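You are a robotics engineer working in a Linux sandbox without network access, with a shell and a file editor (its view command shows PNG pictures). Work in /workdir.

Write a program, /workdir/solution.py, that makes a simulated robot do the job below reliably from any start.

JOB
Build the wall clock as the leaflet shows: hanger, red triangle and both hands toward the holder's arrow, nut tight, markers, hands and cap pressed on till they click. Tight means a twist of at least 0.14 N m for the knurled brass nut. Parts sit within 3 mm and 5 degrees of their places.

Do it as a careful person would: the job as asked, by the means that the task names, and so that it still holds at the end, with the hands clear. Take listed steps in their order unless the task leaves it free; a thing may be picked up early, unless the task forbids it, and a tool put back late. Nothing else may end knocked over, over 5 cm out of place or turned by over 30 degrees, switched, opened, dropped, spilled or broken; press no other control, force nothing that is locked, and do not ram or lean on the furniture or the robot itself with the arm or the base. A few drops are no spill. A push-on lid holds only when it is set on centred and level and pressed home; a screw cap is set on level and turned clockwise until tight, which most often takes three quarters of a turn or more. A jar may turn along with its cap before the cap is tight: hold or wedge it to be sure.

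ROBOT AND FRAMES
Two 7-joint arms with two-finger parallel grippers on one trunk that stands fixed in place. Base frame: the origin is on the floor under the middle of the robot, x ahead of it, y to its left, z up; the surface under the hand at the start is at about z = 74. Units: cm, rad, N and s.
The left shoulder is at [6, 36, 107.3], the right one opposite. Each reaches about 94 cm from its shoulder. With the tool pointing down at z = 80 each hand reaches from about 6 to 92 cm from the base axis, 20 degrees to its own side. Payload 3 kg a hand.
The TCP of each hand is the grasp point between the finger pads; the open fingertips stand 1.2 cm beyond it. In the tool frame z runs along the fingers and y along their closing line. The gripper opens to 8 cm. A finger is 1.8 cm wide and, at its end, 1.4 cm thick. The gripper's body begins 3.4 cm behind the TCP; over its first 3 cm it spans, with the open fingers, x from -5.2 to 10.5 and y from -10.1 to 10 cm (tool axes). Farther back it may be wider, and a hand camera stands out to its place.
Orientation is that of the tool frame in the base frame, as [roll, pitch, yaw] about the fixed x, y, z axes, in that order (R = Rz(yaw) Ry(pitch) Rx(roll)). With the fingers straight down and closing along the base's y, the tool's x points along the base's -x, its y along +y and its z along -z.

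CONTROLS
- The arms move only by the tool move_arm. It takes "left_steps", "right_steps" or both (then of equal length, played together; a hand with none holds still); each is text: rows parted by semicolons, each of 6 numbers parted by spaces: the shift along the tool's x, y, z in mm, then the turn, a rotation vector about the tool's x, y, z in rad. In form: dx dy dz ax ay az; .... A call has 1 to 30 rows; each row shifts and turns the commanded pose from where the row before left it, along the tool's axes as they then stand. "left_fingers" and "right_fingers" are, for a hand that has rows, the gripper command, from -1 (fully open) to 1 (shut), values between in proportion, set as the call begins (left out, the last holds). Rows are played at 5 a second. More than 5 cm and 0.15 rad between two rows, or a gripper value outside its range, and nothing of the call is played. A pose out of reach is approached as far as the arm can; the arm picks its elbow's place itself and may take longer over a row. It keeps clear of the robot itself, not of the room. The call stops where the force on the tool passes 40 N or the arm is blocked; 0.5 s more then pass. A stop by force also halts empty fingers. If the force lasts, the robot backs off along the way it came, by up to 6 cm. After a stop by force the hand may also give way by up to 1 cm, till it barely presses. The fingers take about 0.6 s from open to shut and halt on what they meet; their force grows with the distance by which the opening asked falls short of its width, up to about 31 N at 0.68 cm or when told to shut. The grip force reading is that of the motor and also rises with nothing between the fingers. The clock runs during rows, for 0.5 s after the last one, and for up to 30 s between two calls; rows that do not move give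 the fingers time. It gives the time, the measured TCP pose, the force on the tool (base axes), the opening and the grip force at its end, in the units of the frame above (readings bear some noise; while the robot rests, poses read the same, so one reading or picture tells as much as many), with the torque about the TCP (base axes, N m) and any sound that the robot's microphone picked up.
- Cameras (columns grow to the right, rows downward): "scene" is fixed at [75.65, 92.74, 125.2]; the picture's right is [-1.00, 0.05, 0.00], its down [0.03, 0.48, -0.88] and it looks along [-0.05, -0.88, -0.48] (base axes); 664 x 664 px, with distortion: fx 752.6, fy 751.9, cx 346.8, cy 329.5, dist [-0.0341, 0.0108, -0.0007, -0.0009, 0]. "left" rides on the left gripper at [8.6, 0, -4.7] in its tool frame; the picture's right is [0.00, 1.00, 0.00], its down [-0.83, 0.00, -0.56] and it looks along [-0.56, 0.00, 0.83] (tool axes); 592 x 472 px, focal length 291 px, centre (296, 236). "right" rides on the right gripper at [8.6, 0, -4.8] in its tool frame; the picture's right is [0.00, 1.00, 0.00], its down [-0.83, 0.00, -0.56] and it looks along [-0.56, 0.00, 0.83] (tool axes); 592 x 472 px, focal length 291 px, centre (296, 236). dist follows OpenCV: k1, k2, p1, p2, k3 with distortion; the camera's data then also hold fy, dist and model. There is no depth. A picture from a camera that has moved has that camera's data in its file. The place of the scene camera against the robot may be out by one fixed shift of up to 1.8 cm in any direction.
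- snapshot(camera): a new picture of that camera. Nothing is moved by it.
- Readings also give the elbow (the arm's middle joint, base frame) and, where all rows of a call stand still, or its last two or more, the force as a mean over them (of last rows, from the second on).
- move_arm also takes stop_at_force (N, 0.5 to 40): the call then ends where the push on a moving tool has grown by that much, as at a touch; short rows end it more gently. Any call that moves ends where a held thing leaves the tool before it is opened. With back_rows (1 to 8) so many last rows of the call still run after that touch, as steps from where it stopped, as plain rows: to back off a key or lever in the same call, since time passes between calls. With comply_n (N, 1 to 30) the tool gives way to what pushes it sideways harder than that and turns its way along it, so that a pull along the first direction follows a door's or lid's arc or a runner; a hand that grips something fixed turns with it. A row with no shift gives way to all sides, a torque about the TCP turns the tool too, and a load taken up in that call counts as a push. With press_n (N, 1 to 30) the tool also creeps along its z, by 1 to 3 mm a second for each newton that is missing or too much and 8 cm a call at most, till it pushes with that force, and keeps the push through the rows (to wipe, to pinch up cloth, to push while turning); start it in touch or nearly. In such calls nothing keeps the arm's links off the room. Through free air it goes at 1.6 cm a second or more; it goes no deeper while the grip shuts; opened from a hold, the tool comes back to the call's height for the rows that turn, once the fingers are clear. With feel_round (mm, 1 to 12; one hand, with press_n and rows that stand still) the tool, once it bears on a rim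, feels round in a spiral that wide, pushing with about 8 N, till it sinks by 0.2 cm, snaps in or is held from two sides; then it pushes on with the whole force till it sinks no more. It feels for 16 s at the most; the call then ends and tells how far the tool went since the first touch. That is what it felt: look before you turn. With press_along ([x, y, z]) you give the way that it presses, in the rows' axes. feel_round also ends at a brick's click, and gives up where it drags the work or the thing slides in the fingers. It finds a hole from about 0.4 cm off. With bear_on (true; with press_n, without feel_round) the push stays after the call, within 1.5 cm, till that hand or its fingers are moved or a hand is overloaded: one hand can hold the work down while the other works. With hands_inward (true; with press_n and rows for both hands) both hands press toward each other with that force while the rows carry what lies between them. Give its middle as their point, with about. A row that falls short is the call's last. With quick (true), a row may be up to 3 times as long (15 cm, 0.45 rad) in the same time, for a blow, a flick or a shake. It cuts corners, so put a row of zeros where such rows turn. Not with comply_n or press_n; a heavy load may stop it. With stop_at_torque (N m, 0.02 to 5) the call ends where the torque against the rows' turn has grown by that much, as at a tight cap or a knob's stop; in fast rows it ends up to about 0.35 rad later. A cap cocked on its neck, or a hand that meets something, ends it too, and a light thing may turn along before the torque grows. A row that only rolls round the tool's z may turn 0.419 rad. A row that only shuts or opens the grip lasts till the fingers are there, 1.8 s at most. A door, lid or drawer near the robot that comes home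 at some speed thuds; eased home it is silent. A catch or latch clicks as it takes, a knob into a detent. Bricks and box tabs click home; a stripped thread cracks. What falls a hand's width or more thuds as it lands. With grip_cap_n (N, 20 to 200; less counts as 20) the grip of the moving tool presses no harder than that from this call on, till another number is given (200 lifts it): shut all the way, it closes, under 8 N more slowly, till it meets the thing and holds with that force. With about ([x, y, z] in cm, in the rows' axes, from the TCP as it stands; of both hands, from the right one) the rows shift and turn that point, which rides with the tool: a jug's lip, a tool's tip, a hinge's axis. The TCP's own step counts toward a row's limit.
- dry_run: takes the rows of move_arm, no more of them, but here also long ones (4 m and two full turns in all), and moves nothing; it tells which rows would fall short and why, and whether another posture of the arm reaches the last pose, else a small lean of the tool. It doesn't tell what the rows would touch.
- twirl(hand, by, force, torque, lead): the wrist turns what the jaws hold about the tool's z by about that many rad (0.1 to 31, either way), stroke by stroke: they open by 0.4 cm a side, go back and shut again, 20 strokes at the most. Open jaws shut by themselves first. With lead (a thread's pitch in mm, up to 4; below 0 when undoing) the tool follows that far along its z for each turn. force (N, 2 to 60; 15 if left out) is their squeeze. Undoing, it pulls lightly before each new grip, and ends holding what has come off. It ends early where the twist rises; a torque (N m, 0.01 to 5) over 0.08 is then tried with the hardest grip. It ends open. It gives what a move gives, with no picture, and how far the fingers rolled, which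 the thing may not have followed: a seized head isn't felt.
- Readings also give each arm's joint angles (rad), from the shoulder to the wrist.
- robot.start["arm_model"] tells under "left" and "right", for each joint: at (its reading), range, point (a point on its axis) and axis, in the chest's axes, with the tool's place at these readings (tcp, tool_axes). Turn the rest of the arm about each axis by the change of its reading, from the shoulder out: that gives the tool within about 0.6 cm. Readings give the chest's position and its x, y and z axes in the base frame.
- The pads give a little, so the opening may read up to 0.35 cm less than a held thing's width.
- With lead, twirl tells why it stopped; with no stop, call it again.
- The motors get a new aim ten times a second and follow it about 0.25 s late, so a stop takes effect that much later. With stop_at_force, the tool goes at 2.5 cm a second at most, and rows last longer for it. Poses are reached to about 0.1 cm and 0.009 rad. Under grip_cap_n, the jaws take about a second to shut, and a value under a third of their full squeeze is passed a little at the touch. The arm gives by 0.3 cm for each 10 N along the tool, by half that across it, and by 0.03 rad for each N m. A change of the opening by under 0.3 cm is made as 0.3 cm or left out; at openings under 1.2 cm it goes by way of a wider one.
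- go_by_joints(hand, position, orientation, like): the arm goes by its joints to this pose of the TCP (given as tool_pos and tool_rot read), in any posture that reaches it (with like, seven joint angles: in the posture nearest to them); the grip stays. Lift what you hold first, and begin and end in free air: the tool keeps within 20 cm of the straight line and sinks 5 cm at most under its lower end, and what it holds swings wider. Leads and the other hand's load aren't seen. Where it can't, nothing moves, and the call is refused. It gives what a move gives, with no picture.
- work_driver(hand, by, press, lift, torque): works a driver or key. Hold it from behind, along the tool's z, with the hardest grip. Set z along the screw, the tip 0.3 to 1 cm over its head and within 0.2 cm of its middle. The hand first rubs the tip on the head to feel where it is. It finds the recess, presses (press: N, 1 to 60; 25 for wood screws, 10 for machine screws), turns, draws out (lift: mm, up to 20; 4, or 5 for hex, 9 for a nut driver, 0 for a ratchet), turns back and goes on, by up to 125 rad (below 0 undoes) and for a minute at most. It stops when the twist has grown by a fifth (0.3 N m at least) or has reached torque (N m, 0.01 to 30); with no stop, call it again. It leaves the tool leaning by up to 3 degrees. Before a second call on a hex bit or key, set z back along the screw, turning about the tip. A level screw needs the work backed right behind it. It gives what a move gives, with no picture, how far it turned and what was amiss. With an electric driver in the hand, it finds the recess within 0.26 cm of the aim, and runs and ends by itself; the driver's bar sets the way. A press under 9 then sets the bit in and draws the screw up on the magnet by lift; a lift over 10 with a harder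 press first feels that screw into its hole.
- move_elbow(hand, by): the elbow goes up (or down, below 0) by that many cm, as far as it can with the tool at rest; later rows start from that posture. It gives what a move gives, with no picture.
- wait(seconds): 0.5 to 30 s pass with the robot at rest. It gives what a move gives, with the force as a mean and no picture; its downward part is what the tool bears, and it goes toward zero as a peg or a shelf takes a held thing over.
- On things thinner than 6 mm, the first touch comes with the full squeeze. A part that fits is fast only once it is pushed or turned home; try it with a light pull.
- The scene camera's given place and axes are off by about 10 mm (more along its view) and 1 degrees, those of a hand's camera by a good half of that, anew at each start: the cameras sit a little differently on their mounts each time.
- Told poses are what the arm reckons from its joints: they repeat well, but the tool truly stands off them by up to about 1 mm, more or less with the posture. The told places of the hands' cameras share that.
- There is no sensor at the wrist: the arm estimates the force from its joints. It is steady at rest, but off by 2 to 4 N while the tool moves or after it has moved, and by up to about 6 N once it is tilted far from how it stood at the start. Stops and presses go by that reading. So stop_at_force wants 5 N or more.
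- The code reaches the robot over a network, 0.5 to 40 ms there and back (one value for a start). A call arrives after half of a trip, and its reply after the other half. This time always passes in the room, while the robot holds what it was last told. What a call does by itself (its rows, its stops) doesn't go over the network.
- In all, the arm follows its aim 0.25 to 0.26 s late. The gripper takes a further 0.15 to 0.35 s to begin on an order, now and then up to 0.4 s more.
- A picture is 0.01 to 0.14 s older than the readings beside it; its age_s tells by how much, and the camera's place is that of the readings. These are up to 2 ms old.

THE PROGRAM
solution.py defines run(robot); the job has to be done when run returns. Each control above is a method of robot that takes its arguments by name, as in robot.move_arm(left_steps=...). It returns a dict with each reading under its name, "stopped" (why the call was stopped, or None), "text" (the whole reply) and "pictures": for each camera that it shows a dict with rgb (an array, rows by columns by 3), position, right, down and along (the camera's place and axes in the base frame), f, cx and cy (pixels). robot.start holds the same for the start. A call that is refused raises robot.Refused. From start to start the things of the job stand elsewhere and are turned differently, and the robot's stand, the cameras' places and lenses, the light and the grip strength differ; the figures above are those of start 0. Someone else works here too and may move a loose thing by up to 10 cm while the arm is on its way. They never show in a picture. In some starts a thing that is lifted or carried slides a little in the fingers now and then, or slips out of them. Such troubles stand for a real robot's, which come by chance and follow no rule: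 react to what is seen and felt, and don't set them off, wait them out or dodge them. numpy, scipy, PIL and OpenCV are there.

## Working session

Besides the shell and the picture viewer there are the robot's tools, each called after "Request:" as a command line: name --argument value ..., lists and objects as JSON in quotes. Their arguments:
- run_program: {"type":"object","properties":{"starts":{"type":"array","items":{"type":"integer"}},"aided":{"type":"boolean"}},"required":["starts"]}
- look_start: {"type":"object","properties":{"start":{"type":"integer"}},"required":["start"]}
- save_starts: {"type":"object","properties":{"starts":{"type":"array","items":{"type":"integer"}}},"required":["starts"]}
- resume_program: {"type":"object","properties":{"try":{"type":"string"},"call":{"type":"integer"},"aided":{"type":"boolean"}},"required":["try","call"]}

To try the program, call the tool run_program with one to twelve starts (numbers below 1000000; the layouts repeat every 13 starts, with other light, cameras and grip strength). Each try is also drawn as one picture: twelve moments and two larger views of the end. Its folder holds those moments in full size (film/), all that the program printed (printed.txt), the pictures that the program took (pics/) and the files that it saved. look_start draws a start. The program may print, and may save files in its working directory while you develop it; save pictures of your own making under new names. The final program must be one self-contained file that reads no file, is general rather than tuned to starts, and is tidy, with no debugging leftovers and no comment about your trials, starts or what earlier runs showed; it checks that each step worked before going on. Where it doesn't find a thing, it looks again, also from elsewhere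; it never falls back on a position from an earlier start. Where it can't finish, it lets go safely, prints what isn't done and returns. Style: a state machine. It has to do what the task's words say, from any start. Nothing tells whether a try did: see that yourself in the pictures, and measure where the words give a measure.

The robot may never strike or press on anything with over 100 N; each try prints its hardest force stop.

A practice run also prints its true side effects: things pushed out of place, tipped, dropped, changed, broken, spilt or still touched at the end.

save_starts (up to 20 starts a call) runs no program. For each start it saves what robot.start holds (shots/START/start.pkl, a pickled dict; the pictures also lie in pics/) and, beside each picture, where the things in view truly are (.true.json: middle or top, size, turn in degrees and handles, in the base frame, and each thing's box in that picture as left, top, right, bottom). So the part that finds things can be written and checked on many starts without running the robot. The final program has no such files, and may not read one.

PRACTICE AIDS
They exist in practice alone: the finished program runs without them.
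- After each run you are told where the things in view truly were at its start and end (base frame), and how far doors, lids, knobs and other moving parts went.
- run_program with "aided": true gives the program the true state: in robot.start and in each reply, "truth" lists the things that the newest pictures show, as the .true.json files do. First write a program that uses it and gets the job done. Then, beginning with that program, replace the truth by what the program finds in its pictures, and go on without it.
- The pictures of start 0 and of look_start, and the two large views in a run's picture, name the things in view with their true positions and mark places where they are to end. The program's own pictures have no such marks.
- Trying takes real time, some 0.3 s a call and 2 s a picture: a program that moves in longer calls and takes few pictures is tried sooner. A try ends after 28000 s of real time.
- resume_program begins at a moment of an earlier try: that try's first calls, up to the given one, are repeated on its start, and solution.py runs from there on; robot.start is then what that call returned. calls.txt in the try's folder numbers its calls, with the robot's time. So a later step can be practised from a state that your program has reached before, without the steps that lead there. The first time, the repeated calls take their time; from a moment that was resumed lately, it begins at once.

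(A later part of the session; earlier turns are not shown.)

```bash
cd /workdir && head -c 29000 src/p8*.py
```

```text
# -------------------------------------------------------------------------- the state machine

# Views of the holder for calibration: azimuth from the arm's own, distance, lean, roll, aside.
CALIBRATION_VIEWS = {
    "left": [(-0.3, 22, 0.35, 0.3, 0), (0, 24, 0.8, 0, -0.2), (0, 20, 0.4, 0, 0), (0, 28, 0.1, 0, 0),
             (0.8, 22, 0.3, 0, 0), (1.6, 22, 0.5, 0, 0), (1.6, 25, 0.1, -0.2, 0), (2.4, 24, 0, 0.2, 0),
             (3.14, 22, -0.2, 0, 0), (3.14, 28, 0, 0, 0)],
    "right": [(0.3, 22, 0.45, -0.3, 0), (0, 24, 0.8, 0, -0.2), (0, 20, 0.4, 0, 0), (0, 28, 0.4, 0, 0),
              (-0.8, 22, 0.4, 0.2, 0), (-1.6, 25, 0.1, 0.3, 0), (-2.4, 26, -0.2, 0.2, 0),
              (-3.14, 25, -0.35, 0, 0), (-3.14, 28, -0.2, 0, 0)]}
OVERVIEWS = {"left": [(64, 34), (70, 46), (70, 22)], "right": [(66, -10), (68, -24), (62, 2)]}
RASTER = [np.array([x, y, 0.0]) for y in (4, -18, 26, -40, 48) for x in (62, 82)]
PECKS = [(0, 0), (0, 0), (0.06, 0), (-0.03, 0.05), (-0.03, -0.05), (-0.1, 0), (0.05, -0.09), (0.05, 0.09)]
NUT_STROKE, FREE_THREAD = 4.3, 28.0
PATIENCE = 9                              # troubles that one step may have


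class State(Enum):
    """Each state is the method of Job with that name; it returns the state that follows."""
    CALIBRATE = "calibrate"
    FIND_PART = "find_part"
    PICK_PART = "pick_part"
    CARRY_PART = "carry_part"
    FIT_PART = "fit_part"
    CHECK_PART = "check_part"
    CHECK_MOVEMENT = "check_movement"
    LAY_DOWN = "lay_down"
    PRESS_MARKERS = "press_markers"
    LIFT_DIAL = "lift_dial"
    SEAT_DIAL = "seat_dial"
    PUT_BACK_DIAL = "put_back_dial"
    CHECK_DIAL = "check_dial"
    TURN_DIAL = "turn_dial"
    RUN_DOWN_NUT = "run_down_nut"
    TIGHTEN_NUT = "tighten_nut"
    INSPECT = "inspect"
    RECOVER = "recover"
    NEXT_STEP = "next_step"
    DONE = "done"


@dataclass
class Step:
    """A step of the leaflet, the state that takes it up, and what is known while it lasts."""
    name: str
    state: State
    part: Part = None
    troubles: int = 0
    hints: tuple = ()                     # where its part was last seen, the latest first
    askew: np.ndarray = None              # the part's pose where it sits badly on its seat
    holes: list = None                    # that the part may go to
    hole: int = None                      # that it is going to
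    azimuth: float = 0.0                  # of the hand that sets it on
    clicked: bool = False


def leaflet():
    def put(part):
        return [Step(part.name, State.FIND_PART, part) for _ in part.holes]

    return [Step("finding the holder", State.CALIBRATE), *put(MOVEMENT), *put(SPACER), Step("dial", State.LIFT_DIAL),
            *put(WASHER), *put(NUT), Step("running the nut down", State.RUN_DOWN_NUT),
            Step("aligning the dial", State.CHECK_DIAL), Step("tightening the nut", State.TIGHTEN_NUT),
            *put(GOLD), Step("pressing the gold markers", State.PRESS_MARKERS),
            *put(WHITE), Step("pressing the white markers", State.PRESS_MARKERS),
            *put(HOUR), *put(MINUTE), *put(CAP), Step("last inspection", State.INSPECT)]


class Job:
    def __init__(self, robot):
        self.link = Link(robot)
        self.arms = self.left, self.right = Arm(self.link, "left"), Arm(self.link, "right")
        self.left.other, self.right.other = self.right, self.left
        self.bench = Bench()
        self.steps = leaflet()
        self.stale = True                 # the stock has to be looked at anew
        self.grasp = None                 # the latest that was planned
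        self.hold = None                  # of the part in a hand
        self.cradle = self.first_cradle = None        # while the dial is carried, and as it was lifted
        self.unpressed = []               # holes whose markers have not clicked yet
        self.nut_turned = 0.0

    @property
    def step(self):
        return self.steps[0]

    def run(self, state=State.CALIBRATE):
        troubles = (Trouble, self.link.robot.Refused)
        while state is not State.DONE:
            try:
                state = getattr(self, state.value)()
            except troubles as trouble:
                print(f"{self.step.name}: {trouble}")
                self.step.troubles += 1
                state = State.RECOVER if self.step.troubles <= PATIENCE + 3 else State.DONE
        for arm in self.arms:
            with suppress(*troubles):
                arm.withdraw()
                arm.park()
        print("not done: " + ", ".join(step.name for step in self.steps) if self.steps else "the clock is built")

    def next_step(self):
        self.steps.pop(0)
        return self.step.state if self.steps else State.DONE

    def again(self):
        return self.step.state if self.step.troubles <= PATIENCE else State.DONE

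    def recover(self):
        """Gets the hands safe after trouble, and decides where to go on."""
        step, hold = self.step, self.hold
        self.stale = True
        if self.cradle is not None:
            return State.SEAT_DIAL if step.troubles % 3 and step.troubles <= PATIENCE else State.PUT_BACK_DIAL
        if hold is not None and hold.firm:
            hold.arm.rise(1.5)
            hold.arm.unbend()
            return State.CARRY_PART if step.troubles % 3 and step.troubles <= PATIENCE else State.LAY_DOWN
        if hold is not None:
            step.hints, self.hold = (hold.pose, *step.hints[:1]), None
            if step.holes and step.troubles <= PATIENCE and gap(hold.pose, self.bench.seat(step.part, step.hole)) < 1.5:
                hold.arm.rise(4)
                return State.CHECK_MOVEMENT if step.part is MOVEMENT else State.CHECK_PART
        for arm in self.arms:
            arm.withdraw()
            arm.unbend()
        return self.again()

    # ------------------------------------------------------------------------------- looking

    def overviews(self, arm):
        """Views from high above the table, each from another place."""
        for x, y in OVERVIEWS[arm.side]:
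            arm.alone().travel(arm.viewpoint((x, y, 0), 44, 0), opening=8)
            yield arm.look()

    def search(self, arm, finder, top):
        """Looks for a thing with a top of that height till finder(view, near, radius) sees it."""
        sightings = (finder(view, view.middle(top), 30) for view in self.overviews(arm))
        return next((pose for pose in sightings if pose is not None), None)

    def close_views(self, arm, place, distance):
        """Two views of a place, from above and at a slant."""
        room, views = self.bench.room(), []
        for turn, lean in ((0, 0.6), (0.9 * arm.sign, 0.1)):
            pose = arm.viewpoint(place, distance, arm.outward(place) + turn, lean)
            arm.alone().travel(moved(pose, up=max(0, room.headroom(hand_balls(pose, 8), 2))), opening=8)
            views.append(arm.look())
        return views

    def calibrate(self):
        """Finds the holder with each arm, and from it how the arm's camera sits."""
        for arm in self.arms:
            holder = self.search(arm, find_holder, HOLDER_TOP)
            if holder is None:
                raise Trouble("the holder is not in sight")
            mount, holder[2], views = np.r_[0, 0, holder[2] - HOLDER_TOP, 0, 0, 0], HOLDER_TOP, []
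            for k, (azimuth, distance, *slant) in enumerate(CALIBRATION_VIEWS[arm.side]):
                arm.go(arm.viewpoint(holder, distance, arm.outward(holder) + azimuth, *slant),
                       opening=(8, 5.5, 3, 1.5)[k % 4], rest=4)
                views.append(arm.look())
            mount, holder, support = calibrate(views, holder, mount + arm.mount)
            if support < 0.7:
                raise Trouble(f"the {arm.side} camera could not be calibrated")
            if arm is self.left:
                self.bench.holder = level((*holder[:2], HOLDER_TOP), holder[5])
            arm.mount, arm.shift = mount, arm.shift + (self.bench.holder - holder)[:3]
        return State.NEXT_STEP

    def survey_dial(self):
        dial, bench = self.search(self.left, find_dial, DIAL_STAND), self.bench
        if dial is None:
            raise Trouble("the dial is not in sight on its stand")
        bench.stand = dial if bench.dial is None else moved(bench.stand, (dial - bench.dial)[:3])
        bench.dial = dial

    def survey_movement(self):
        self.survey_dial()
        self.bench.stock[MOVEMENT] = []
        pose = self.search(self.left, find_movement, 0)
        pose = None if pose is None else self.examine(self.left, MOVEMENT, pose)
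        self.bench.stock[MOVEMENT] = [] if pose is None else [pose]

    def survey_trays(self, wanted):
        for view in self.overviews(self.right):
            if wanted in [tray for tray in (BOARD, BLOCK) if self.bench.take_stock(view, tray)]:
                return
        raise Trouble(f"the {wanted.name} is not in sight")

    def search_stray(self, part):
        """Looks for a part that is not in its place: first where it was last seen, then all over."""
        trays = [pose for tray, pose in self.bench.trays.items() if tray is part.tray]
        for spot in (*self.step.hints, *trays, *RASTER):
            spot = np.r_[spot[:2], 0]
            arm = min(self.arms, key=lambda arm: gap(arm.shoulder, spot))
            arm.alone().travel(arm.viewpoint(spot - 3 * heading(arm.outward(spot)), 26, arm.outward(spot)), opening=8)
            view = arm.look()
            suspects = [self.bench.find_stray([view], part, spot + (x, y, 0), 3.3) for x, y in product((-9, -3, 3, 9), repeat=2)]
            for pose, score in sorted(suspects, key=lambda suspect: -suspect[1])[:3]:
                pose = self.examine(arm, part, pose) if score > 0.22 else None
                if pose is not None:
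                    return pose
        self.step.troubles += 3
        raise Trouble(f"the {part.name} is nowhere in sight")

    def examine(self, arm, part, place):
        """The pose of a loose part near a place, if a close look shows one."""
        views = self.close_views(arm, place, 14 + 2 * part.extent)
        pose, score = self.bench.find_stray(views, part, place, 1.5, fine=True)
        if score < 0.25:
            return None
        pose, support = measure(views, part, pose)
        if support < 0.45:
            return None
        return face_hanger(views, pose) if part is MOVEMENT else pose

    # ---------------------------------------------------------------- the parts that are pinched

    def seats(self):
        return {hole: self.bench.seat(self.step.part, hole) for hole in self.step.holes}

    def find_part(self):
        step, part, bench = self.step, self.step.part, self.bench
        pose, step.askew = step.askew, None
        step.holes = [hole for hole in part.holes if hole not in bench.filled]
        if pose is None and (self.stale or part not in bench.stock):
            if part is MOVEMENT:
                self.survey_movement()
            else:
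                self.survey_trays(part.tray)
            self.stale = False
        if pose is None and len(bench.stock[part]) >= len(step.holes):
            pose, step.holes = bench.stock[part][0], step.holes[:1]
        elif pose is None:
            pose = self.search_stray(part)
        step.hole, step.clicked = step.holes[0], False
        step.hints = (pose, *step.hints[:1])
        arms = self.arms if part is MOVEMENT else self.arms[::-1]
        self.grasp = choose_grasp(bench.room(without=pose), arms, part, pose, self.seats())
        return State.PICK_PART

    def pick_part(self):
        grasp, part, arm = self.grasp, self.step.part, self.grasp.hold.arm
        arm.alone().travel(moved(grasp.hand, grasp.way, up=3), opening=grasp.opening)
        views = [arm.look()]
        pose, score = scan(views, part, [grasp.pose], 1.0)
        if score < 0.2 or gap(pose, grasp.pose) > 0.7:
            raise Trouble(f"the {part.name} is no longer where it was")
        arm.go(moved(grasp.hand, grasp.way + (pose - grasp.pose)[:3]), step=1.5, rest=2)
        views.append(arm.look())
        pose, support = fit(views, part.shape, pose, (0.2, 0.2, 0.03, 0, 0, 0.1 * bool(part.blade)))
        if support < 0.35:
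            raise Trouble(f"the {part.name} is no longer where it was")
        hand = moved(grasp.hand, (pose - grasp.pose)[:3])
        if grasp.grazing:
            arm.approach(moved(hand, up=0.3))
            arm.sink(0.7, 5)
        else:
            arm.approach(hand)
        arm.grip(*((SOFT_GRIP, grasp.hold.width - 0.38) if part is SPACER else ()))
        self.hold = Hold(arm, part, grasp.hold.width, arm.pose, pose)
        self.bench.stock[part] = [other for other in self.bench.stock[part] if other is not grasp.pose]
        self.hold.check()
        arm.go(moved(arm.pose, grasp.way), step=1)
        self.hold.check()
        return State.CARRY_PART

    def aim(self, height, aside=(0, 0)):
        """The hand's pose that holds the part at a height above its seat."""
        seat = self.bench.seat(self.step.part, self.step.hole)
        return self.hold.hand_for(moved(seat, (*aside, height)), self.step.azimuth)

    def take_aim(self, height, aside=(0, 0)):
        """Measures the held part and its seat in one picture, and lines them up."""
        hold, lean = self.hold, self.hold.lean
        view = hold.arm.look()
        hold.look(view)
        self.bench.sight(view)
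        if abs(hold.lean - lean) > 0.2:
            raise Trouble(f"the {hold.part.name} has turned in the fingers")
        hold.arm.go(self.aim(height, aside), step=0.8, rest=2)

    def above_seat(self):
        self.hold.check()
        return self.hold.pose[2] - self.bench.seat(self.step.part, self.step.hole)[2]

    def carry_part(self):
        step, hold, room = self.step, self.hold, self.bench.room()
        for hole, hand in islice(placements(room, hold, self.seats()), 6):
            if hold.arm.could_go(moved(hand, up=4), hand):
                step.hole, step.azimuth = hole, hand[3]
                hold.arm.go(*low_route(room, hold, self.aim(step.part.entry + 2)), step=2.5, rest=2)
                for height in (0.5, 0.25):
                    self.take_aim(step.part.entry + height)
                return State.FIT_PART
        return State.LAY_DOWN

    def fit_part(self):
        """Lowers the part; where it catches, a pin is tried beside the spot and a bore feels round."""
        step, part, arm = self.step, self.step.part, self.hold.arm
        idle, self.link.sounds = arm.load, ""
        goal, enough = part.sink
        for k, aside in enumerate(PECKS if part.pin else PECKS[:4]):
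            if k and part.pin:
                arm.rise(0.4)
                self.take_aim(self.above_seat() - 0.1, aside)
            elif k:
                arm.feel(0.25, 8)
            if self.above_seat() >= enough:
                arm.sink(self.above_seat() - goal)
            if self.above_seat() < max(enough, goal + 0.2):
                break
        else:
            raise Trouble(f"the {part.name} does not go on")
        if part.clicks:
            arm.press(idle, 26)
        step.clicked = self.link.clicked()
        arm.ease(idle)
        self.hold.release()
        self.hold = None
        arm.rise(part.entry + 2.5)
        return State.CHECK_MOVEMENT if part is MOVEMENT else State.CHECK_PART

    def check_part(self):
        step, part, bench, arm = self.step, self.step.part, self.bench, self.grasp.hold.arm
        view = arm.look()
        bench.sight(view)
        pose = find_on_seat([view], part, bench.seat(part, step.hole))
        if pose is None:
            views = self.close_views(arm, bench.seat(part, step.hole), 17)
            bench.sight(views[0])
            pose = find_on_seat(views, part, bench.seat(part, step.hole), anyhow=True)
        seat = bench.seat(part, step.hole)
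        if pose is None:
            step.hints = (seat, *step.hints[:1])
            raise Trouble(f"the {part.name} is not on its seat")
        if not step.clicked and (part.clicks or pose[2] - seat[2] > part.resting + 0.45 or tilt_of(pose) > 0.2):
            step.askew = pose
            raise Trouble(f"the {part.name} is not down on its seat")
        if bench.dial_on:
            bench.fitted.append((part, step.hole))
        if part.pin and not step.clicked:
            self.unpressed.append(step.hole)
        return State.NEXT_STEP

    def check_movement(self):
        seat = self.bench.seat(MOVEMENT)
        views = self.close_views(self.grasp.hold.arm, seat, 21)
        pose, support = fit(views, IN_POCKET, seat, (0.3, 0.3, 0.3, 0.05, 0.05, 0.1), ROUGH)
        if support < 0.5 or gap(pose, seat) > 0.3 or pose[2] > seat[2] + 0.3 or tilt_of(pose) > 0.06:
            self.step.hints = (seat, *self.step.hints[:1])
            raise Trouble("the movement is not down in its pocket")
        self.bench.movement = level((*pose[:2], POCKET_FLOOR), pose[5])
        return State.NEXT_STEP

    def lay_down(self):
        """Lays the held part on the table, to take it anew."""
        hold, room = self.hold, self.bench.room()
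        hand = resting_place(room, hold)
        hold.arm.go(*low_route(room, hold, moved(hand, up=1.5)), step=2.5, rest=2)
        hold.arm.sink(1.55)
        self.step.hints = (hold.pose, *self.step.hints[:1])
        hold.release()
        self.hold = None
        hold.arm.rise(4)
        self.step.troubles += 1
        return self.again()

    def press_markers(self):
        """Presses the markers home with a fingertip, each till it clicks."""
        arm, bench = self.left.alone(), self.bench
        arm.travel(arm.viewpoint(bench.dial, 20, arm.outward(bench.dial), 0.35), opening=0, grip_cap_n=FULL_GRIP)
        if not bench.sight(arm.look()):
            raise Trouble("the dial is not on its seat")
        while self.unpressed:
            top = moved(bench.seat(GOLD, self.unpressed[0]), up=GOLD.height)
            arm.travel(hand_pose(top[:3] + (tip_depth(0) + 1) * UP, arm.outward(top)), above=9.3)
            idle, self.link.sounds = arm.load, ""
            arm.sink(1.1, 8)
            clicked = arm.press(idle, 28)
            arm.rise(1.5)
            if not clicked and self.step.troubles % 3 < 2:    # silent under three such pushes, it was home before
                raise Trouble("a marker did not click")
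            self.step.troubles += not clicked
            self.unpressed.pop(0)
        return State.NEXT_STEP

    # ------------------------------------------------------------------------------ the dial

    def reach_under_rim(self, arm, cradle, slack):
        hand, bench = cradle.pose(arm, slack), self.bench
        arm.travel(moved(hand, up=5), above=9.5, opening=cradle.OPENINGS[arm.side])
        if gap(sight_dial(arm, bench.dial), bench.dial) > 1.2:
            raise Trouble("the dial is no longer where it was")
        arm.approach(hand, 0.5)

    def lift_dial(self):
        left, right, bench = self.left, self.right, self.bench
        if bench.dial_on:
            return State.CHECK_DIAL
        self.survey_dial()
        left.go(left.viewpoint(moved(bench.dial, (-3, 0, 0)), 24, np.pi / 2))
        bench.dial = sight_dial(left, bench.dial)
        push, cradle = dial_grasp(self.arms, bench.dial, bench.dial_turn())
        self.reach_under_rim(right.alone(), cradle, 0.2 if push.any() else 1.5)
        if push.any():
            toward = push / np.linalg.norm(push)
            start = left.wound(hand_pose(bench.dial[:3] - 11.5 * toward, bearing(toward)))
            left.travel(moved(start, up=4), above=9.5, opening=4)
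            left.approach(start, 0.5)
            left.go(moved(start, push + 1.33 * toward), step=0.25)
            left.go(moved(start, push), step=1)
            bench.dial = moved(bench.dial, push)
        self.reach_under_rim(left, cradle, 1.5)
        dial = cradle.look(bench.dial)
        cradle.middle, bench.dial = dial[:3], level(dial, dial[5])
        self.cradle, self.first_cradle = cradle, copy(cradle)
        cradle.move(cradle.poses(up=-0.3), step=0.4)
        return State.SEAT_DIAL

    def shift_dial(self, shift, line, lean=Cradle.LEAN, **options):
        bench, cradle = self.bench, self.cradle
        bench.dial = level(bench.dial[:3] + shift, bench.dial[5] + line - cradle.line)
        cradle.sweep(cradle.middle + shift, line, lean, **options)

    def raise_dial(self):
        cradle = self.cradle
        self.shift_dial((DIAL_STAND + 3 - cradle.middle[2]) * UP, cradle.line, cradle.lean, step=0.5)

    def seat_dial(self):
        """Threads the dial onto the shaft, looking at it before each of the shaft's steps."""
        bench, cradle = self.bench, self.cradle
        self.raise_dial()
        if cradle.look(bench.dial)[2] < bench.dial[2] - 1:
            raise Trouble("the dial did not come up")
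        self.shift_dial(np.r_[(bench.movement - bench.dial)[:2], 0], np.clip(cradle.line + bench.dial_turn(), *SEATED_LINES))
        for underside in (SHAFT_TIP + 0.8, SHAFT_TIP + 0.3, SHAFT_SLEEVE + 0.3, SHAFT_BRASS + 0.3, SHAFT_BRASS - 0.8):
            bench.dial = seen = cradle.look(bench.dial)
            cradle.seesaw += 0.6 * DIAL_RADIUS * thing_axes(seen)[:, 2] @ heading(cradle.line)
            self.shift_dial(bench.movement[:3] + underside * UP - on(seen, -DIAL_THICK * UP),
                            np.clip(cradle.line + bench.dial_turn(), *SEATED_LINES), step=0.3, stop_at_force=14)
        if cradle.look(bench.dial)[2] > bench.dial[2] + 0.4:
            raise Trouble("the dial has caught on the shaft")
        bench.dial[2], bench.dial_on, self.cradle = DIAL_SEAT, True, None
        cradle.set_down(DIAL_SEAT)
        cradle.leave()
        return State.CHECK_DIAL

    def put_back_dial(self):
        cradle, first = self.cradle, self.first_cradle
        self.raise_dial()
        self.shift_dial(np.r_[(first.middle - cradle.middle)[:2], 0], first.line, first.lean)
        self.bench.dial[2], self.cradle = DIAL_STAND, None
        cradle.set_down(DIAL_STAND)
        cradle.leave()
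        return self.again()

    def check_dial(self):
        arm, bench = self.left.alone(), self.bench
        arm.travel(arm.viewpoint(bench.dial, 20, arm.pose[3], 0.2))
        dial, support = fit([arm.look()], dial_shape(), bench.dial, (0.5, 0.5, 0.5, 0.05, 0.05, 0.2), (12,) + ROUGH)
        if support < 0.45 or dial[2] > DIAL_SEAT + 0.3 or gap(dial, bench.movement) > 0.4:
            raise Trouble("the dial is not down on the shaft")
        bench.dial = level((*dial[:2], DIAL_SEAT), dial[5])
        return State.NEXT_STEP if abs(bench.dial_turn()) < 0.025 else State.TURN_DIAL

    def turn_dial(self):
        """Turns the dial on the shaft, stroke by stroke, till its triangle points at the arrow."""
        bench, cradle = self.bench, Cradle(self.arms, self.bench.dial, SEATED_LINES.mean())
        for arm in self.arms:
            self.reach_under_rim(arm, cradle, 1.3)
        for _ in range(22):
            bench.dial[5] = cradle.look(bench.dial)[5]
            turn = np.clip(bench.dial_turn(), -np.ptp(SEATED_LINES), np.ptp(SEATED_LINES))
            if abs(turn) < 0.014:
                cradle.leave()
                return State.CHECK_DIAL
            cradle.line = SEATED_LINES.mean() - turn / 2
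            cradle.move(cradle.poses(1.2, 0.1), step=1)
            cradle.settle((0.1, 0), (0.1, 0.5))
            cradle.line += turn
            bench.dial[5] += turn
            cradle.settle((0.1, 0.5))
            cradle.set_down(DIAL_SEAT)
        raise Trouble("the dial does not turn")

    # -------------------------------------------------------------------------------- the nut

    def reach_for_nut(self):
        """Brings the left hand over the nut; returns its pose round it, wound fully back."""
        arm, bench = self.left.alone(), self.bench
        azimuth = arm.outward(bench.dial) + 4.8
        arm.travel(hand_pose(bench.dial[:3] + 6.5 * UP, azimuth), opening=3.2)
        if not bench.sight(arm.look()):
            raise Trouble("the dial is not on its seat")
        return hand_pose(bench.dial[:3] + (0.4 + tip_depth(0)) * UP, azimuth)

    def take_nut(self, hand, force):
        arm = self.left
        arm.twist(arm.pose[3] - hand[3], 0.41)
        arm.approach(hand, 0.6)
        arm.grip(force)
        if not 1.7 < arm.opening < 2.4:
            raise Trouble("the nut is not between the fingers")

    def run_down_nut(self):
        """Spins the nut down the thread till about a turn is left."""
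        arm, hand = self.left, self.reach_for_nut()
        while self.nut_turned < FREE_THREAD:
            self.take_nut(hand, SOFT_GRIP)
            arm.twist(NUT_STROKE, 0.3)
            arm.open(3.2)
            self.nut_turned += NUT_STROKE
        arm.rise(5)
        return State.NEXT_STEP

    def tighten_nut(self):
        arm, hand, tight = self.left, self.reach_for_nut(), False
        for _ in range(8):
            self.take_nut(hand, SOFT_GRIP)
            arm.twist(NUT_STROKE - 0.6, 0.2, stop_at_torque=0.2)
            tight = self.wrench(arm)
            arm.open(3.2)
            if tight:
                break
        arm.rise(5)
        if not (tight and self.bench.sight(arm.look())):
            raise Trouble("the nut does not come tight")
        if abs(wrap(self.bench.dial[5] - self.bench.holder[5] + POCKET_PLAY)) > 0.047:
            self.take_nut(hand - [0, 0, 0, 2.5, 0, 0], FULL_GRIP)
            arm.twist(-2.5, 0.2)
            self.steps.insert(0, Step("aligning the dial", State.CHECK_DIAL))
            self.steps[1].troubles += 3
            raise Trouble("it has turned along with the nut")
        return State.NEXT_STEP

    def wrench(self, arm):
        """Turns the nut on with the full grip; it is tight once it resists and pries the jaws apart."""
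        arm.grip()
        openings, twists = [arm.opening], []
        for _ in range(9):
            arm.twist(0.12, 0.12)
            openings.append(arm.opening)
            twists.append(arm.reading("wrist_torque")[2])
            if openings[-1] > min(openings) + 0.05 and max(twists) > 0.2:
                return True
        return False

    def inspect(self):
        """Looks over the finished clock."""
        bench = self.bench
        views = self.close_views(self.arms[self.step.troubles % 2], bench.dial, 22)
        if not bench.sight(views[0]) or abs(wrap(bench.dial[5] - bench.holder[5])) > np.radians(5):
            raise Trouble("the dial does not point at the arrow")
        for part, hole in bench.fitted:
            if (part.pin or part in (MINUTE, CAP)) and find_on_seat(views, part, bench.seat(part, hole)) is None:
                raise Trouble(f"a {part.name} is not on its seat")
        return State.NEXT_STEP


def run(robot):
    Job(robot).run()
```

```bash
cd /workdir && cat src/p1*.py src/p2*.py src/p3*.py; cat src/dev.py
```

```text
"""Builds the wall clock kit with two arms, in the order of the leaflet.

The program is a state machine (class Job).  Every part is found in the hand cameras' pictures
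by colour, measured by its edges, looked at again in the fingers and checked on its seat.

Units are cm, rad and N; the axes are the base's, with z counted from the table's top.  A thing's
pose is [x, y, z, tilt about x, tilt about y, yaw].  A hand's pose is [x, y, z, azimuth, lean,
roll]: its camera stands out toward the azimuth, and its fingers lean that way from straight down.
"""
from contextlib import suppress
from copy import copy
from dataclasses import dataclass
from enum import Enum
from itertools import islice, product

import cv2
import numpy as np
from numpy.lib.stride_tricks import sliding_window_view
from scipy.ndimage import gaussian_filter1d, maximum_filter1d
from scipy.optimize import least_squares
from scipy.spatial.transform import Rotation

# ----------------------------------------------------------------------------------- geometry

UP = np.array([0.0, 0.0, 1.0])
TURN = 2 * np.pi


def rotation(*vector):
    return cv2.Rodrigues(np.array(vector, float))[0]


def heading(angle):
    return np.array([np.cos(angle), np.sin(angle), 0.0])


def bearing(vector):
    return np.arctan2(vector[1], vector[0])


def wrap(angle, period=TURN):
    return (angle + period / 2) % period - period / 2


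def gap(a, b):
    """Distance between two places as seen from above."""
    return float(np.hypot(a[0] - b[0], a[1] - b[1]))


def level(place, yaw=0.0):
    """Pose of a thing that stands level."""
    return np.array([place[0], place[1], place[2], 0.0, 0.0, yaw])


def thing_axes(pose):
    return rotation(pose[3], pose[4], 0) @ rotation(0, 0, pose[5])


def thing_pose(place, axes):
    hinge = np.cross(UP, axes[:, 2])
    size = np.linalg.norm(hinge)
    tilt = hinge * np.arctan2(size, axes[2, 2]) / size if size > 1e-9 else np.zeros(3)
    return np.r_[place, tilt[:2], bearing(rotation(*-tilt) @ axes[:, 0])]


def tilt_of(pose):
    return float(np.hypot(pose[3], pose[4]))


def on(pose, points):
    """Base frame places of points given in a thing's own frame."""
    return np.asarray(points, float) @ thing_axes(pose).T + pose[:3]


def hand_axes(azimuth, lean=0.0, roll=0.0):
    return (rotation(0, 0, azimuth) @ np.diag([1.0, -1.0, -1.0])
            @ rotation(0, lean, 0) @ rotation(roll, 0, 0))


def attitude(axes):
    """Azimuth, lean and roll of a hand's axes."""
    return np.array([bearing(axes[:, 0]), np.arcsin(axes[2, 0]), np.arctan2(-axes[2, 1], -axes[2, 2])])


def hand_pose(place, azimuth, lean=0.0, point=(0, 0, 0), roll=0.0):
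    """The pose that brings a point of the tool frame to a place."""
    return np.r_[np.asarray(place[:3]) - hand_axes(azimuth, lean, roll) @ point, azimuth, lean, roll]


def moved(pose, shift=(0, 0, 0), up=0.0):
    return np.r_[pose[:3] + shift + up * UP, pose[3:]]


# ------------------------------------------------------------------------- outlines of things

# An edge lies between two faces, given by the elevations of their normals in degrees.  It
# counts where it stands against the background; a crease also where both faces are in view.
FOOT, BRIM = (-90, 0), (0, 90)
TOP, UNDERSIDE = (90, 90), (-90, -90)


class Shape:
    """The edges of a thing in its own frame.  Level edges run counter-clockwise."""

    def __init__(self, tint=None, lid=0.0):
        self.tint = tint
        self.lid = lid                # radius of a disc round the origin that hides what is under it
        self.points = np.zeros((0, 3))
        self.tangents = np.zeros((0, 3))
        self.normals = np.zeros((0, 2, 3))
        self.creases = np.zeros(0, bool)
        self.walls = []

    def _add(self, points, tangents, faces, crease):
        rise = np.radians(faces)[None, :, None]
        normals = np.cos(rise) * np.cross(tangents, UP)[:, None] + np.sin(rise) * UP
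        self.points = np.vstack([self.points, points])
        self.tangents = np.vstack([self.tangents, tangents])
        self.normals = np.vstack([self.normals, normals])
        self.creases = np.r_[self.creases, np.full(len(points), crease or faces[0] == faces[1])]
        return self

    def ring(self, radius, z, faces=TOP, centre=(0, 0), count=32, crease=False):
        angle = np.arange(count) * TURN / count
        cos, sin, zero = np.cos(angle), np.sin(angle), np.zeros(count)
        points = np.c_[centre[0] + radius * cos, centre[1] + radius * sin, zero + z]
        return self._add(points, np.c_[-sin, cos, zero], faces, crease)

    def line(self, start, end, z, faces=TOP, count=12):
        start, end = np.r_[start, z], np.r_[end, z]
        share = 0.05 + 0.9 * (np.arange(count)[:, None] + 0.5) / count
        along = (end - start) / np.linalg.norm(end - start)
        return self._add(start + share * (end - start), np.tile(along, (count, 1)), faces, False)

    def polygon(self, corners, z, faces=TOP, count=12):
        for start, end in zip(corners, corners[1:] + corners[:1]):
            self.line(start, end, z, faces, count)
        return self

    def wall(self, radius, low, high, count=5):
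        """The two flanks of a cylinder round the z axis."""
        self.walls.append((radius, low + (high - low) * (np.arange(count) + 0.5) / count))
        return self

    def stud(self, profile, creases=False):
        """A convex turned body; the profile lists (radius, z) from its foot to its top."""
        steps = np.diff(profile, axis=0)
        rises = [-90, *np.degrees(np.arctan2(-steps[:, 0], steps[:, 1])), 90]
        for k, (radius, z) in enumerate(profile):
            self.ring(radius, z, (rises[k], rises[k + 1]), crease=creases)
        return self.wall(*profile[0], profile[1][1])

    def tube(self, radius, height, bore):
        return self.stud([(radius, 0), (radius, height)], True).ring(bore, height).ring(bore, 0, UNDERSIDE)

    def outline(self, eye):
        """Points and tangents of the edges that an eye sees, all in the thing's frame."""
        facing = (self.normals * (eye - self.points)[:, None]).sum(2) > 0
        seen = (facing[:, 0] != facing[:, 1]) | (facing[:, 0] & self.creases)
        points, tangents = [self.points[seen]], [self.tangents[seen]]
        away = np.hypot(eye[0], eye[1])
        for radius, heights in self.walls:
            if away > radius + 0.15 * abs(eye[2]):
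                for sign in (1, -1):
                    flank = heading(bearing(eye) + sign * np.arccos(radius / away))
                    points.append(radius * flank + heights[:, None] * UP)
                    tangents.append(np.tile(UP, (len(heights), 1)))
        points, tangents = np.vstack(points), np.vstack(tangents)
        if self.lid and eye[2] > 0:
            crossing = points + (eye - points) * points[:, 2:] / (points[:, 2:] - eye[2])
            seen = (points[:, 2] >= 0) | (np.linalg.norm(crossing, axis=1) > self.lid)
            points, tangents = points[seen], tangents[seen]
        return points, tangents


def rectangle(length, width):
    x, y = length / 2, width / 2
    return [(x, -y), (x, y), (-x, y), (-x, -y)]


def circle(radius, z=0.0, count=24):
    return np.array([radius * heading(k * TURN / count) + z * UP for k in range(count)])


# ------------------------------------------------------------------------------------ the kit

WARM, DARK = (0.7, 0.0, -0.7), (-0.58, -0.58, -0.58)      # how wood and rubber differ from the rest

HOLDER_SIZE, CLAMPS, HOLDER_TOP = (23.54, 21.05), (2.6, 26.0), 0.87
HOLDER_FACE = rectangle(*HOLDER_SIZE)
HOLDER = Shape(WARM).polygon(HOLDER_FACE, 0, BRIM, count=25)
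POCKET = np.array([-1.25, 0.0, 0.03])                     # in the holder's frame; x is the arrow
POCKET_WIDTH, POCKET_FLOOR, POCKET_WALL = 7.0, HOLDER_TOP + POCKET[2], 1.7
POCKET_PLAY = 0.033                                       # how far the movement can turn in it, either way
POSTS, POST_TOP = [POCKET + (x, y, 0) for x, y in rectangle(11.04, 11.04)], 3.25
ARROW = np.array([[9.5, 0.5, 0], [9.5, -0.5, 0], [10.2, 0, 0]])

SHAFT_BRASS, SHAFT_SLEEVE, SHAFT_TIP = 4.2, 5.25, 6.7     # their tops, above the movement's foot
MOVEMENT_FACE, MOVEMENT_TOP = rectangle(5.57, 5.57), 1.92
IN_POCKET = Shape().polygon(MOVEMENT_FACE, MOVEMENT_TOP, BRIM, 16).wall(0.395, 2.3, 4.1).wall(0.26, 4.4, 5.2)
HANGER = Shape().line((3.2, -0.8), (5.2, -0.8), 0.1).line((5.2, -0.8), (5.2, 0.8), 0.1) \
    .line((5.2, 0.8), (3.2, 0.8), 0.1).ring(0.4, 0.1, centre=(4.2, 0), count=12)

DIAL_RADIUS, DIAL_THICK, STAND_RADIUS = 9.5, 1.0, 4.2
DIAL_STAND, DIAL_SEAT = 7.0, 4.3                          # its face, on the stand and in place
TRIANGLE = [(4.27, -1.22), (6.36, 0.0), (4.27, 1.22)]
HOLES = circle(7.8, count=12)                             # counter-clockwise from the triangle
GOLD_HOLES, WHITE_HOLES = (0, 3, 9, 6), (1, 2, 11, 4, 10, 8, 5, 7)        # the far ones first
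PIN, PIN_RADIUS = 0.75, 0.24


def dial_shape(filled=(), bare=False):
    """The dial, with its face's middle as origin and markers standing in some holes."""
    shape = Shape().ring(DIAL_RADIUS, 0, BRIM, count=120).ring(DIAL_RADIUS, -DIAL_THICK, FOOT, count=120)
    for k, hole in enumerate(HOLES[:, :2]):
        gold = k in GOLD_HOLES
        if k in filled:
            shape.ring(0.75 if gold else 0.45, 1.08, (45, 90), hole, 12, crease=True)
            shape.ring(0.95 if gold else 0.65, 0.88, TOP, hole, 12)
        else:
            shape.ring(1.17 if gold else 0.62, 0, TOP, hole, 16).ring(0.285, 0, TOP, hole, 10)
    return (shape.ring(0.43, 0, count=16) if bare else shape).polygon(TRIANGLE, 0, count=6)


@dataclass(eq=False)
class Tray:
    name: str
    size: tuple
    top: float
    bars: tuple = ()               # the middles of the tops of the bars that carry its flat parts


BAR = (0.8, 3.9)
BOARD = Tray("parts board", (25, 11), 0.8, bars=((-9, 2.75, 0.8), (-3, 2.75, 0.8)))
BLOCK = Tray("marker block", (25, 8.4), 1.4)
ON_SIDE, FLIPPED = np.pi / 2, np.pi - 1e-3


@dataclass(eq=False)
class Part:
    """A part that is pinched, with the middle of its underside as origin."""
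    name: str
    colour: str
    radius: float                  # where it is pinched
    height: float
    shape: Shape
    seat: float                    # where it ends
    bite: float                    # how far below its top the fingertips reach
    sink: tuple                    # heights over its seat: to which it is lowered, and at which it is on
    tray: Tray = None
    slots: list = ()               # where it waits, in the tray's frame
    rests: tuple = (0.0,)          # the tilts at which it may lie after a fall
    holes: tuple = (None,)         # of the dial, which take it; None is the middle
    pin: float = 0.0
    body: float = 0.0              # half the width of a case under the pinched part
    blade: float = 0.0             # how far a blade or hanger stands out along its x
    clicks: bool = False
    resting: float = 0.0           # how high over its seat it stays when it is only set on

    @property
    def entry(self):
        """The height over its seat at which it meets what takes it."""
        if self.body:
            return POCKET_WALL - POCKET_FLOOR
        return self.pin or POCKET_FLOOR + SHAFT_TIP - self.seat

    @property
    def extent(self):
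        return max(self.radius, self.blade)

    @property
    def hull(self):
        """Points on it, of which one is the lowest however it lies."""
        if self.body:
            return np.array([(x, y, 0) for x, y in MOVEMENT_FACE] + [(self.blade, 0, 0.1)])
        tip = np.vstack([circle(0.17, 0.07 - self.pin, 8), -self.pin * UP])
        return np.vstack([circle(self.radius), circle(self.radius, self.height), tip, (self.blade, 0, 0.1)])

    @property
    def skin(self):
        """Points that show its colour from all sides."""
        if self.body:
            return circle(0.75 * self.body, MOVEMENT_TOP, 8)
        spine = [(share * self.blade, 0, 0.12) for share in (0.35, 0.5, 0.65, 0.8) if self.blade]
        return np.vstack([circle(0.68 * self.radius, 0.6 * self.height, 8), *spine])


def marker(name, colour, radius, columns, holes, propped):
    shape = Shape(lid=radius).stud([(radius, 0), (radius, 0.8), (radius - 0.2, 1.0)], creases=True) \
        .wall(PIN_RADIUS, -0.55, -0.05, 4).ring(0.12, -0.72, (-90, -30), count=8)
    return Part(name, colour, radius, 1.0, shape, seat=4.36, bite=0.68, sink=(0.1, 0.4), tray=BLOCK,
                slots=[(-10.5 + 4.2 * k, y, 0) for k in columns for y in (-2.2, 2.2)],
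                rests=(0.0, propped, ON_SIDE, FLIPPED), holes=holes, pin=PIN)


def clock_hand(name, colour, bore, widths, length, slot, seat, on_at):
    corners = [(1.0, -widths[0]), (length - 0.78, -widths[1]), (length, 0), (length - 0.78, widths[1]), (1.0, widths[0])]
    shape = Shape().tube(0.7, 0.8, bore)
    for start, end, count in zip(corners, corners[1:], (14, 4, 4, 14)):
        shape.line(start, end, 0.15, BRIM, count).line(start, end, 0.08, FOOT, count)
    return Part(name, colour, 0.7, 0.8, shape, seat, bite=0.6, sink=(0.0, on_at), tray=BOARD, slots=[slot],
                rests=(0.0, ON_SIDE, FLIPPED), blade=length, clicks=True)


MOVEMENT = Part("movement", "black", 0.395, SHAFT_BRASS,
                Shape().polygon(MOVEMENT_FACE, MOVEMENT_TOP, BRIM, 16).polygon(MOVEMENT_FACE, 0.17, FOOT, 16),
                seat=POCKET_FLOOR, bite=0.95, sink=(-0.15, 0.35), rests=(0.0, 0.2, 0.45), body=2.8, blade=5.3)
SPACER = Part("red spacer", "red", 1.4, 0.4, Shape().tube(1.4, 0.4, 0.45),
              seat=2.9, bite=0.65, sink=(0.35, 1.0), tray=BOARD, slots=BOARD.bars[:1])
WASHER = Part("washer", "steel", 1.05, 0.16, Shape().ring(1.05, 0.16).ring(0.455, 0.16),
              seat=4.3, bite=0.5, sink=(0.42, 0.55), tray=BOARD, slots=BOARD.bars[1:])
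NUT = Part("nut", "brass", 1.1, 0.8, Shape().tube(1.11, 0.8, 0.435),
           seat=4.46, bite=0.6, sink=(0.3, 0.56), tray=BOARD, slots=[(3, 2.75, 0)], rests=(0.0, ON_SIDE), resting=0.4)
GOLD = marker("gold marker", "brass", 0.95, (0, 1), GOLD_HOLES, propped=0.72)
WHITE = marker("white marker", "white", 0.65, (2, 3, 4, 5), WHITE_HOLES, propped=0.96)
HOUR = clock_hand("hour hand", "orange", 0.273, (0.455, 0.38), 4.38, (-10, -2.75, 0), 5.4, 0.45)
MINUTE = clock_hand("minute hand", "white", 0.171, (0.35, 0.27), 6.38, (1, -2.75, 0), 6.25, 0.9)
CAP = Part("cap", "black", 0.65, 1.1, Shape().stud([(0.65, 0), (0.65, 0.8), (0.5, 0.99), (0.2, 1.09)]),
           seat=7.1, bite=0.85, sink=(0.0, 0.3), tray=BOARD, slots=[(9, 2.75, 0)],
           rests=(0.0, ON_SIDE, FLIPPED), clicks=True)
SMALL_PARTS = (SPACER, WASHER, NUT, GOLD, WHITE, HOUR, MINUTE, CAP)




# ============================================================ development harness
import pickle, base64, traceback, sys
np.set_printoptions(precision=2, suppress=True, linewidth=200)
_LOG = open('log.txt', 'w')
_N = {'calls': 0, 'pics': 0, 'truth': None}
_print = print
_SEEN = {}
VERBOSE = False
def HOOK(job, name): return None
def log(*a):
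    _LOG.write(' '.join(str(x) for x in a) + '\n'); _LOG.flush()
def print(*a):
    log('PRINT', *a); _print(*[str(x)[:150] for x in a])
def _deg(p): return np.r_[p[:3], np.degrees(p[3:])]
class _Robot:
    def __init__(s, r): s.r = r; s.start = r.start; s.Refused = r.Refused; s.last = r.start
    def move_arm(s, **k):
        r = s.r.move_arm(**k); _N['calls'] += 1; s.last = r
        o = {a: (np.round(b, 2) if not isinstance(b, str) else b) for a, b in k.items() if not a.endswith('steps') and a != 'press_along'}
        for h in ('left', 'right'):
            if h + '_steps' in k:
                log('   #%d' % _N['calls'], h[0], k[h + '_steps'].count(';') + 1, np.array(r[h + '_tool_pos']) - 74 * UP, 'F', np.array(r[h + '_wrist_force']), 'tz', r[h + '_wrist_torque'][2], 'op', r[h + '_opening'], r[h + '_grasp_force'],
                    *['%s=%s' % (a.replace('_fingers', ''), b) for a, b in o.items()], *(['STOP ' + r['stopped'][:130]] if r['stopped'] else []), *(['HEARD ' + str(r['heard'])] if r.get('heard') else []),
                    *[str(v) for a, v in r.items() if 'first touch' in a], *([np.array(r[h + '_joint angles']), np.degrees(Rotation.from_euler('xyz', r[h + '_tool_rot']).as_euler('zyx'))] if VERBOSE else []), *['SHORT ' + l[:110] for l in r['text'].split('\n') if 'short' in l][:1])
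        return r
    def snapshot(s, **k):
        r = s.r.snapshot(**k); _N['calls'] += 1; _N['truth'] = r.get('truth'); return r
    def __getattr__(s, n):
        def f(**k):
            r = getattr(s.r, n)(**k); _N['calls'] += 1; log('   #%d' % _N['calls'], n, r['text'][:170] if n == 'dry_run' else r['stopped']); return r
        return f
_follow = Link.follow
def follow(self, paths, *a, **k):
    r = _follow(self, paths, *a, **k)
    if len(paths) == 1 and k.get('step', 9) < 0.9:
        for arm, ps in paths.items(): log('      err', _deg(arm.pose - ps[-1]))
    return r
Link.follow = follow
_look = Arm.look
def look(self):
    v = _look(self); _N['pics'] += 1; v.n = _N['pics']
    d = dict(v.__dict__); d['rgb'] = np.round(v.rgb * v.white).astype(np.uint8); d['truth'] = _N['truth']; d.pop('free')
    ok, d['rgb'] = cv2.imencode('.png', d['rgb'][..., ::-1])
    pickle.dump(d, open('v%03d.pkl' % v.n, 'wb'))
    log('   LOOK v%03d' % v.n, self.side, _deg(v.hand))
    for t in _N['truth'] or []:
        L = _SEEN.setdefault(t['name'], [])
        if not any(np.linalg.norm(np.subtract(c, t['centre'])) < 0.6 for c in L):
            if v.n > 23 or L and 'marker' not in t['name']: log('   MOVED', t['name'], t['centre'], t['yaw'], t['tilt'])
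            L.append(t['centre'])
    return v
Arm.look = look
_fit = fit
_FITS = []
def fit(views, shape, pose, spread, *a, **k):
    p, s = _fit(views, shape, pose, spread, *a, **k)
    who = sys._getframe(1).f_code.co_name
    _FITS.append(([v.n for v in views], who, shape.__dict__, p))
    t = ''
    if _N['truth']:
        T = min(_N['truth'], key=lambda t: gap(t['centre'], p))
        if gap(T['centre'], p) < 1.5: t = 'T %s %s %s %s' % (T['name'].split()[-1], T['centre'], T['yaw'], T['tilt'])
    if who != 'measure':
        log('   FIT', who, [v.n for v in views], _deg(p), 'd', _deg(p - pose), '%.2f' % s, t)
    return p, s
def _T(p):
    if not _N['truth']: return ''
    T = min(_N['truth'], key=lambda t: gap(t['centre'], p))
    return 'T %s %s %s %s' % (T['name'].split()[-1], T['centre'], T['yaw'], T['tilt']) if gap(T['centre'], p) < 2.5 else ''
_measure = measure
def measure(views, part, pose):
    p, s = _measure(views, part, pose); log('   MEAS', [v.n for v in views], _deg(p), 'd', _deg(p - pose), '%.2f' % s, _T(p)); return p, s
_scan = scan
def scan(views, part, poses, radius):
    p, s = _scan(views, part, poses, radius); who = sys._getframe(1).f_code.co_name
    if who != 'find_stock' and (radius < 3 or s > 0.15): log('   SCAN', who, [v.n for v in views], _deg(p), '%.2f' % s, _T(p))
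    return p, s
_choose = choose_grasp
def choose_grasp(room, arms, part, pose, seats):
    import time; t = time.process_time()
    g = _choose(room, arms, part, pose, seats)
    log('   GRASP', g.hold.arm.side, _deg(g.hand), 'lean after %.2f' % g.hold.lean, 'w', g.hold.width, g.opening, g.way, 'cpu %.1f' % (time.process_time() - t)); return g
_cal = calibrate
def calibrate(*a):
    m, h, s = _cal(*a); log('   CAL', _deg(m), _deg(h), '%.2f' % s); return m, h, s
def _wrap(name):
    f = getattr(Job, name)
    def g(self):
        log('STATE', name, self.step.name, 'call', _N['calls'], 't', self.link.reply['t'])
        r, rep = self.link.robot, self.link.reply
        self.link.robot = None; self.link.reply = {k: v for k, v in rep.items() if k not in ('pictures', 'truth', 'arm_model')}
        import io
        class P(pickle.Pickler):
            def persistent_id(s, o):
                if isinstance(o, (Part, Tray)): return ('part', o.name)
                if isinstance(o, State): return ('state', o.name)
                if isinstance(o, type) and o.__name__ in ('Job', 'Arm', 'Link', 'Hold', 'Step', 'Bench', 'Cradle', 'Grasp'): return ('cls', o.__name__)
        b = io.BytesIO()
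        try:
            P(b).dump((name, dict(_N, truth=None), self)); open('state%04d.pkl' % _N['calls'], 'wb').write(b.getvalue())
        except Exception as e: log('nopickle', e)
        self.link.robot, self.link.reply = r, rep
        if STOP and STOP in name + ' ' + self.step.name: return State.DONE
        return HOOK(self, name) or f(self)
    setattr(Job, name, g)
for _s in State:
    if _s.value not in ('done', 'next_step'): _wrap(_s.value)
def run(robot):
    import io
    r = _Robot(robot)
    try:
        if RESUME:
            class U(pickle.Unpickler):
                def persistent_load(s, i):
                    if i[0] == 'part': return [p for p in globals().values() if isinstance(p, (Part, Tray)) and p.name == i[1]][0]
                    return State[i[1]] if i[0] == 'state' else globals()[i[1]]
            name, n, job = U(io.BytesIO(base64.b64decode(RESUME))).load()
            _N.update(n); fresh = Job(r)
            for k, v in fresh.__dict__.items(): job.__dict__.setdefault(k, v)
            job.link.robot = r; job.run(State(name))
        else: Job(r).run()
    except Exception:
        log(traceback.format_exc()); _print(traceback.format_exc()[-600:])
    pickle.dump(_FITS, open('fits.pkl', 'wb'))
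```

```bash
cd /workdir && grep -n "STATE\|PRINT" runs/030_start17/log.txt | head -50; sed -n 1,5p runs/030_start17/log.txt
```

```text
1:STATE calibrate finding the holder call 0 t 0.0
52:STATE find_part movement call 46 t 67.8
68:STATE pick_part movement call 56 t 87.7
79:STATE carry_part movement call 63 t 98.8
94:STATE fit_part movement call 69 t 106.7
99:STATE check_movement movement call 72 t 112.4
106:STATE find_part red spacer call 76 t 119.1
150:STATE pick_part red spacer call 80 t 128.8
161:STATE carry_part red spacer call 87 t 140.6
172:PRINT red spacer: the red spacer is not in the fingers
173:STATE recover red spacer call 92 t 146.5
175:STATE check_part red spacer call 93 t 147.8
189:STATE lift_dial dial call 98 t 153.7
214:STATE seat_dial dial call 113 t 189.6
258:PRINT dial: the hands were stopped: stopped in row 6 (left hand): the force on the tool changed by as much as was asked; the commanded pose now lies on the row's line, as far along as the tool got
259:STATE recover dial call 132 t 207.3
260:STATE seat_dial dial call 132 t 207.3
299:PRINT dial: the hands were stopped: stopped in row 6 (left hand): the force on the tool changed by as much as was asked; the commanded pose now lies on the row's line, as far along as the tool got
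300:STATE recover dial call 151 t 221.0
301:STATE seat_dial dial call 151 t 221.0
340:PRINT dial: the hands were stopped: stopped in row 6 (left hand): the force on the tool changed by as much as was asked; the commanded pose now lies on the row's line, as far along as the tool got
341:STATE recover dial call 170 t 234.4
342:STATE put_back_dial dial call 170 t 234.4
351:STATE lift_dial dial call 174 t 248.9
378:STATE seat_dial dial call 190 t 289.5
426:STATE check_dial dial call 213 t 312.7
432:STATE find_part washer call 216 t 319.4
476:STATE pick_part washer call 220 t 327.2
487:STATE carry_part washer call 227 t 340.2
502:STATE fit_part washer call 233 t 348.1
507:STATE check_part washer call 236 t 357.3
513:STATE find_part nut call 237 t 357.3
516:STATE pick_part nut call 238 t 357.3
527:STATE carry_part nut call 245 t 368.8
542:STATE fit_part nut call 251 t 377.7
547:STATE check_part nut call 254 t 386.9
553:STATE run_down_nut running the nut down call 255 t 386.9
600:STATE check_dial aligning the dial call 293 t 486.3
604:STATE turn_dial aligning the dial call 295 t 488.0
634:STATE check_dial aligning the dial call 311 t 517.5
639:STATE tighten_nut tightening the nut call 314 t 524.3
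675:STATE find_part gold marker call 345 t 576.1
678:STATE pick_part gold marker call 346 t 576.1
689:STATE carry_part gold marker call 353 t 588.3
704:STATE fit_part gold marker call 359 t 595.9
709:STATE check_part gold marker call 362 t 600.8
715:STATE find_part gold marker call 363 t 600.8
718:STATE pick_part gold marker call 364 t 600.8
729:STATE carry_part gold marker call 371 t 611.9
744:STATE fit_part gold marker call 377 t 619.9
STATE calibrate finding the holder call 0 t 0.0
   #1 r 12 [ 50.05 -50.    28.01] F [-1.6  0.2 -0.2] tz 0.0 op 8.01 0.0
   #2 l 30 [59.43 34.07 35.17] F [ 1.1 -0.1 -2. ] tz 0.19 op 8.01 0.1 left=-1.0
   #3 l 1 [59.43 34.08 35.16] F [ 1.1 -0.2 -1.9] tz 0.2 op 8.01 0.0 left=-1.0
   LOOK v001 left [59.43 34.08 35.16  0.11 34.61 -0.21]
```

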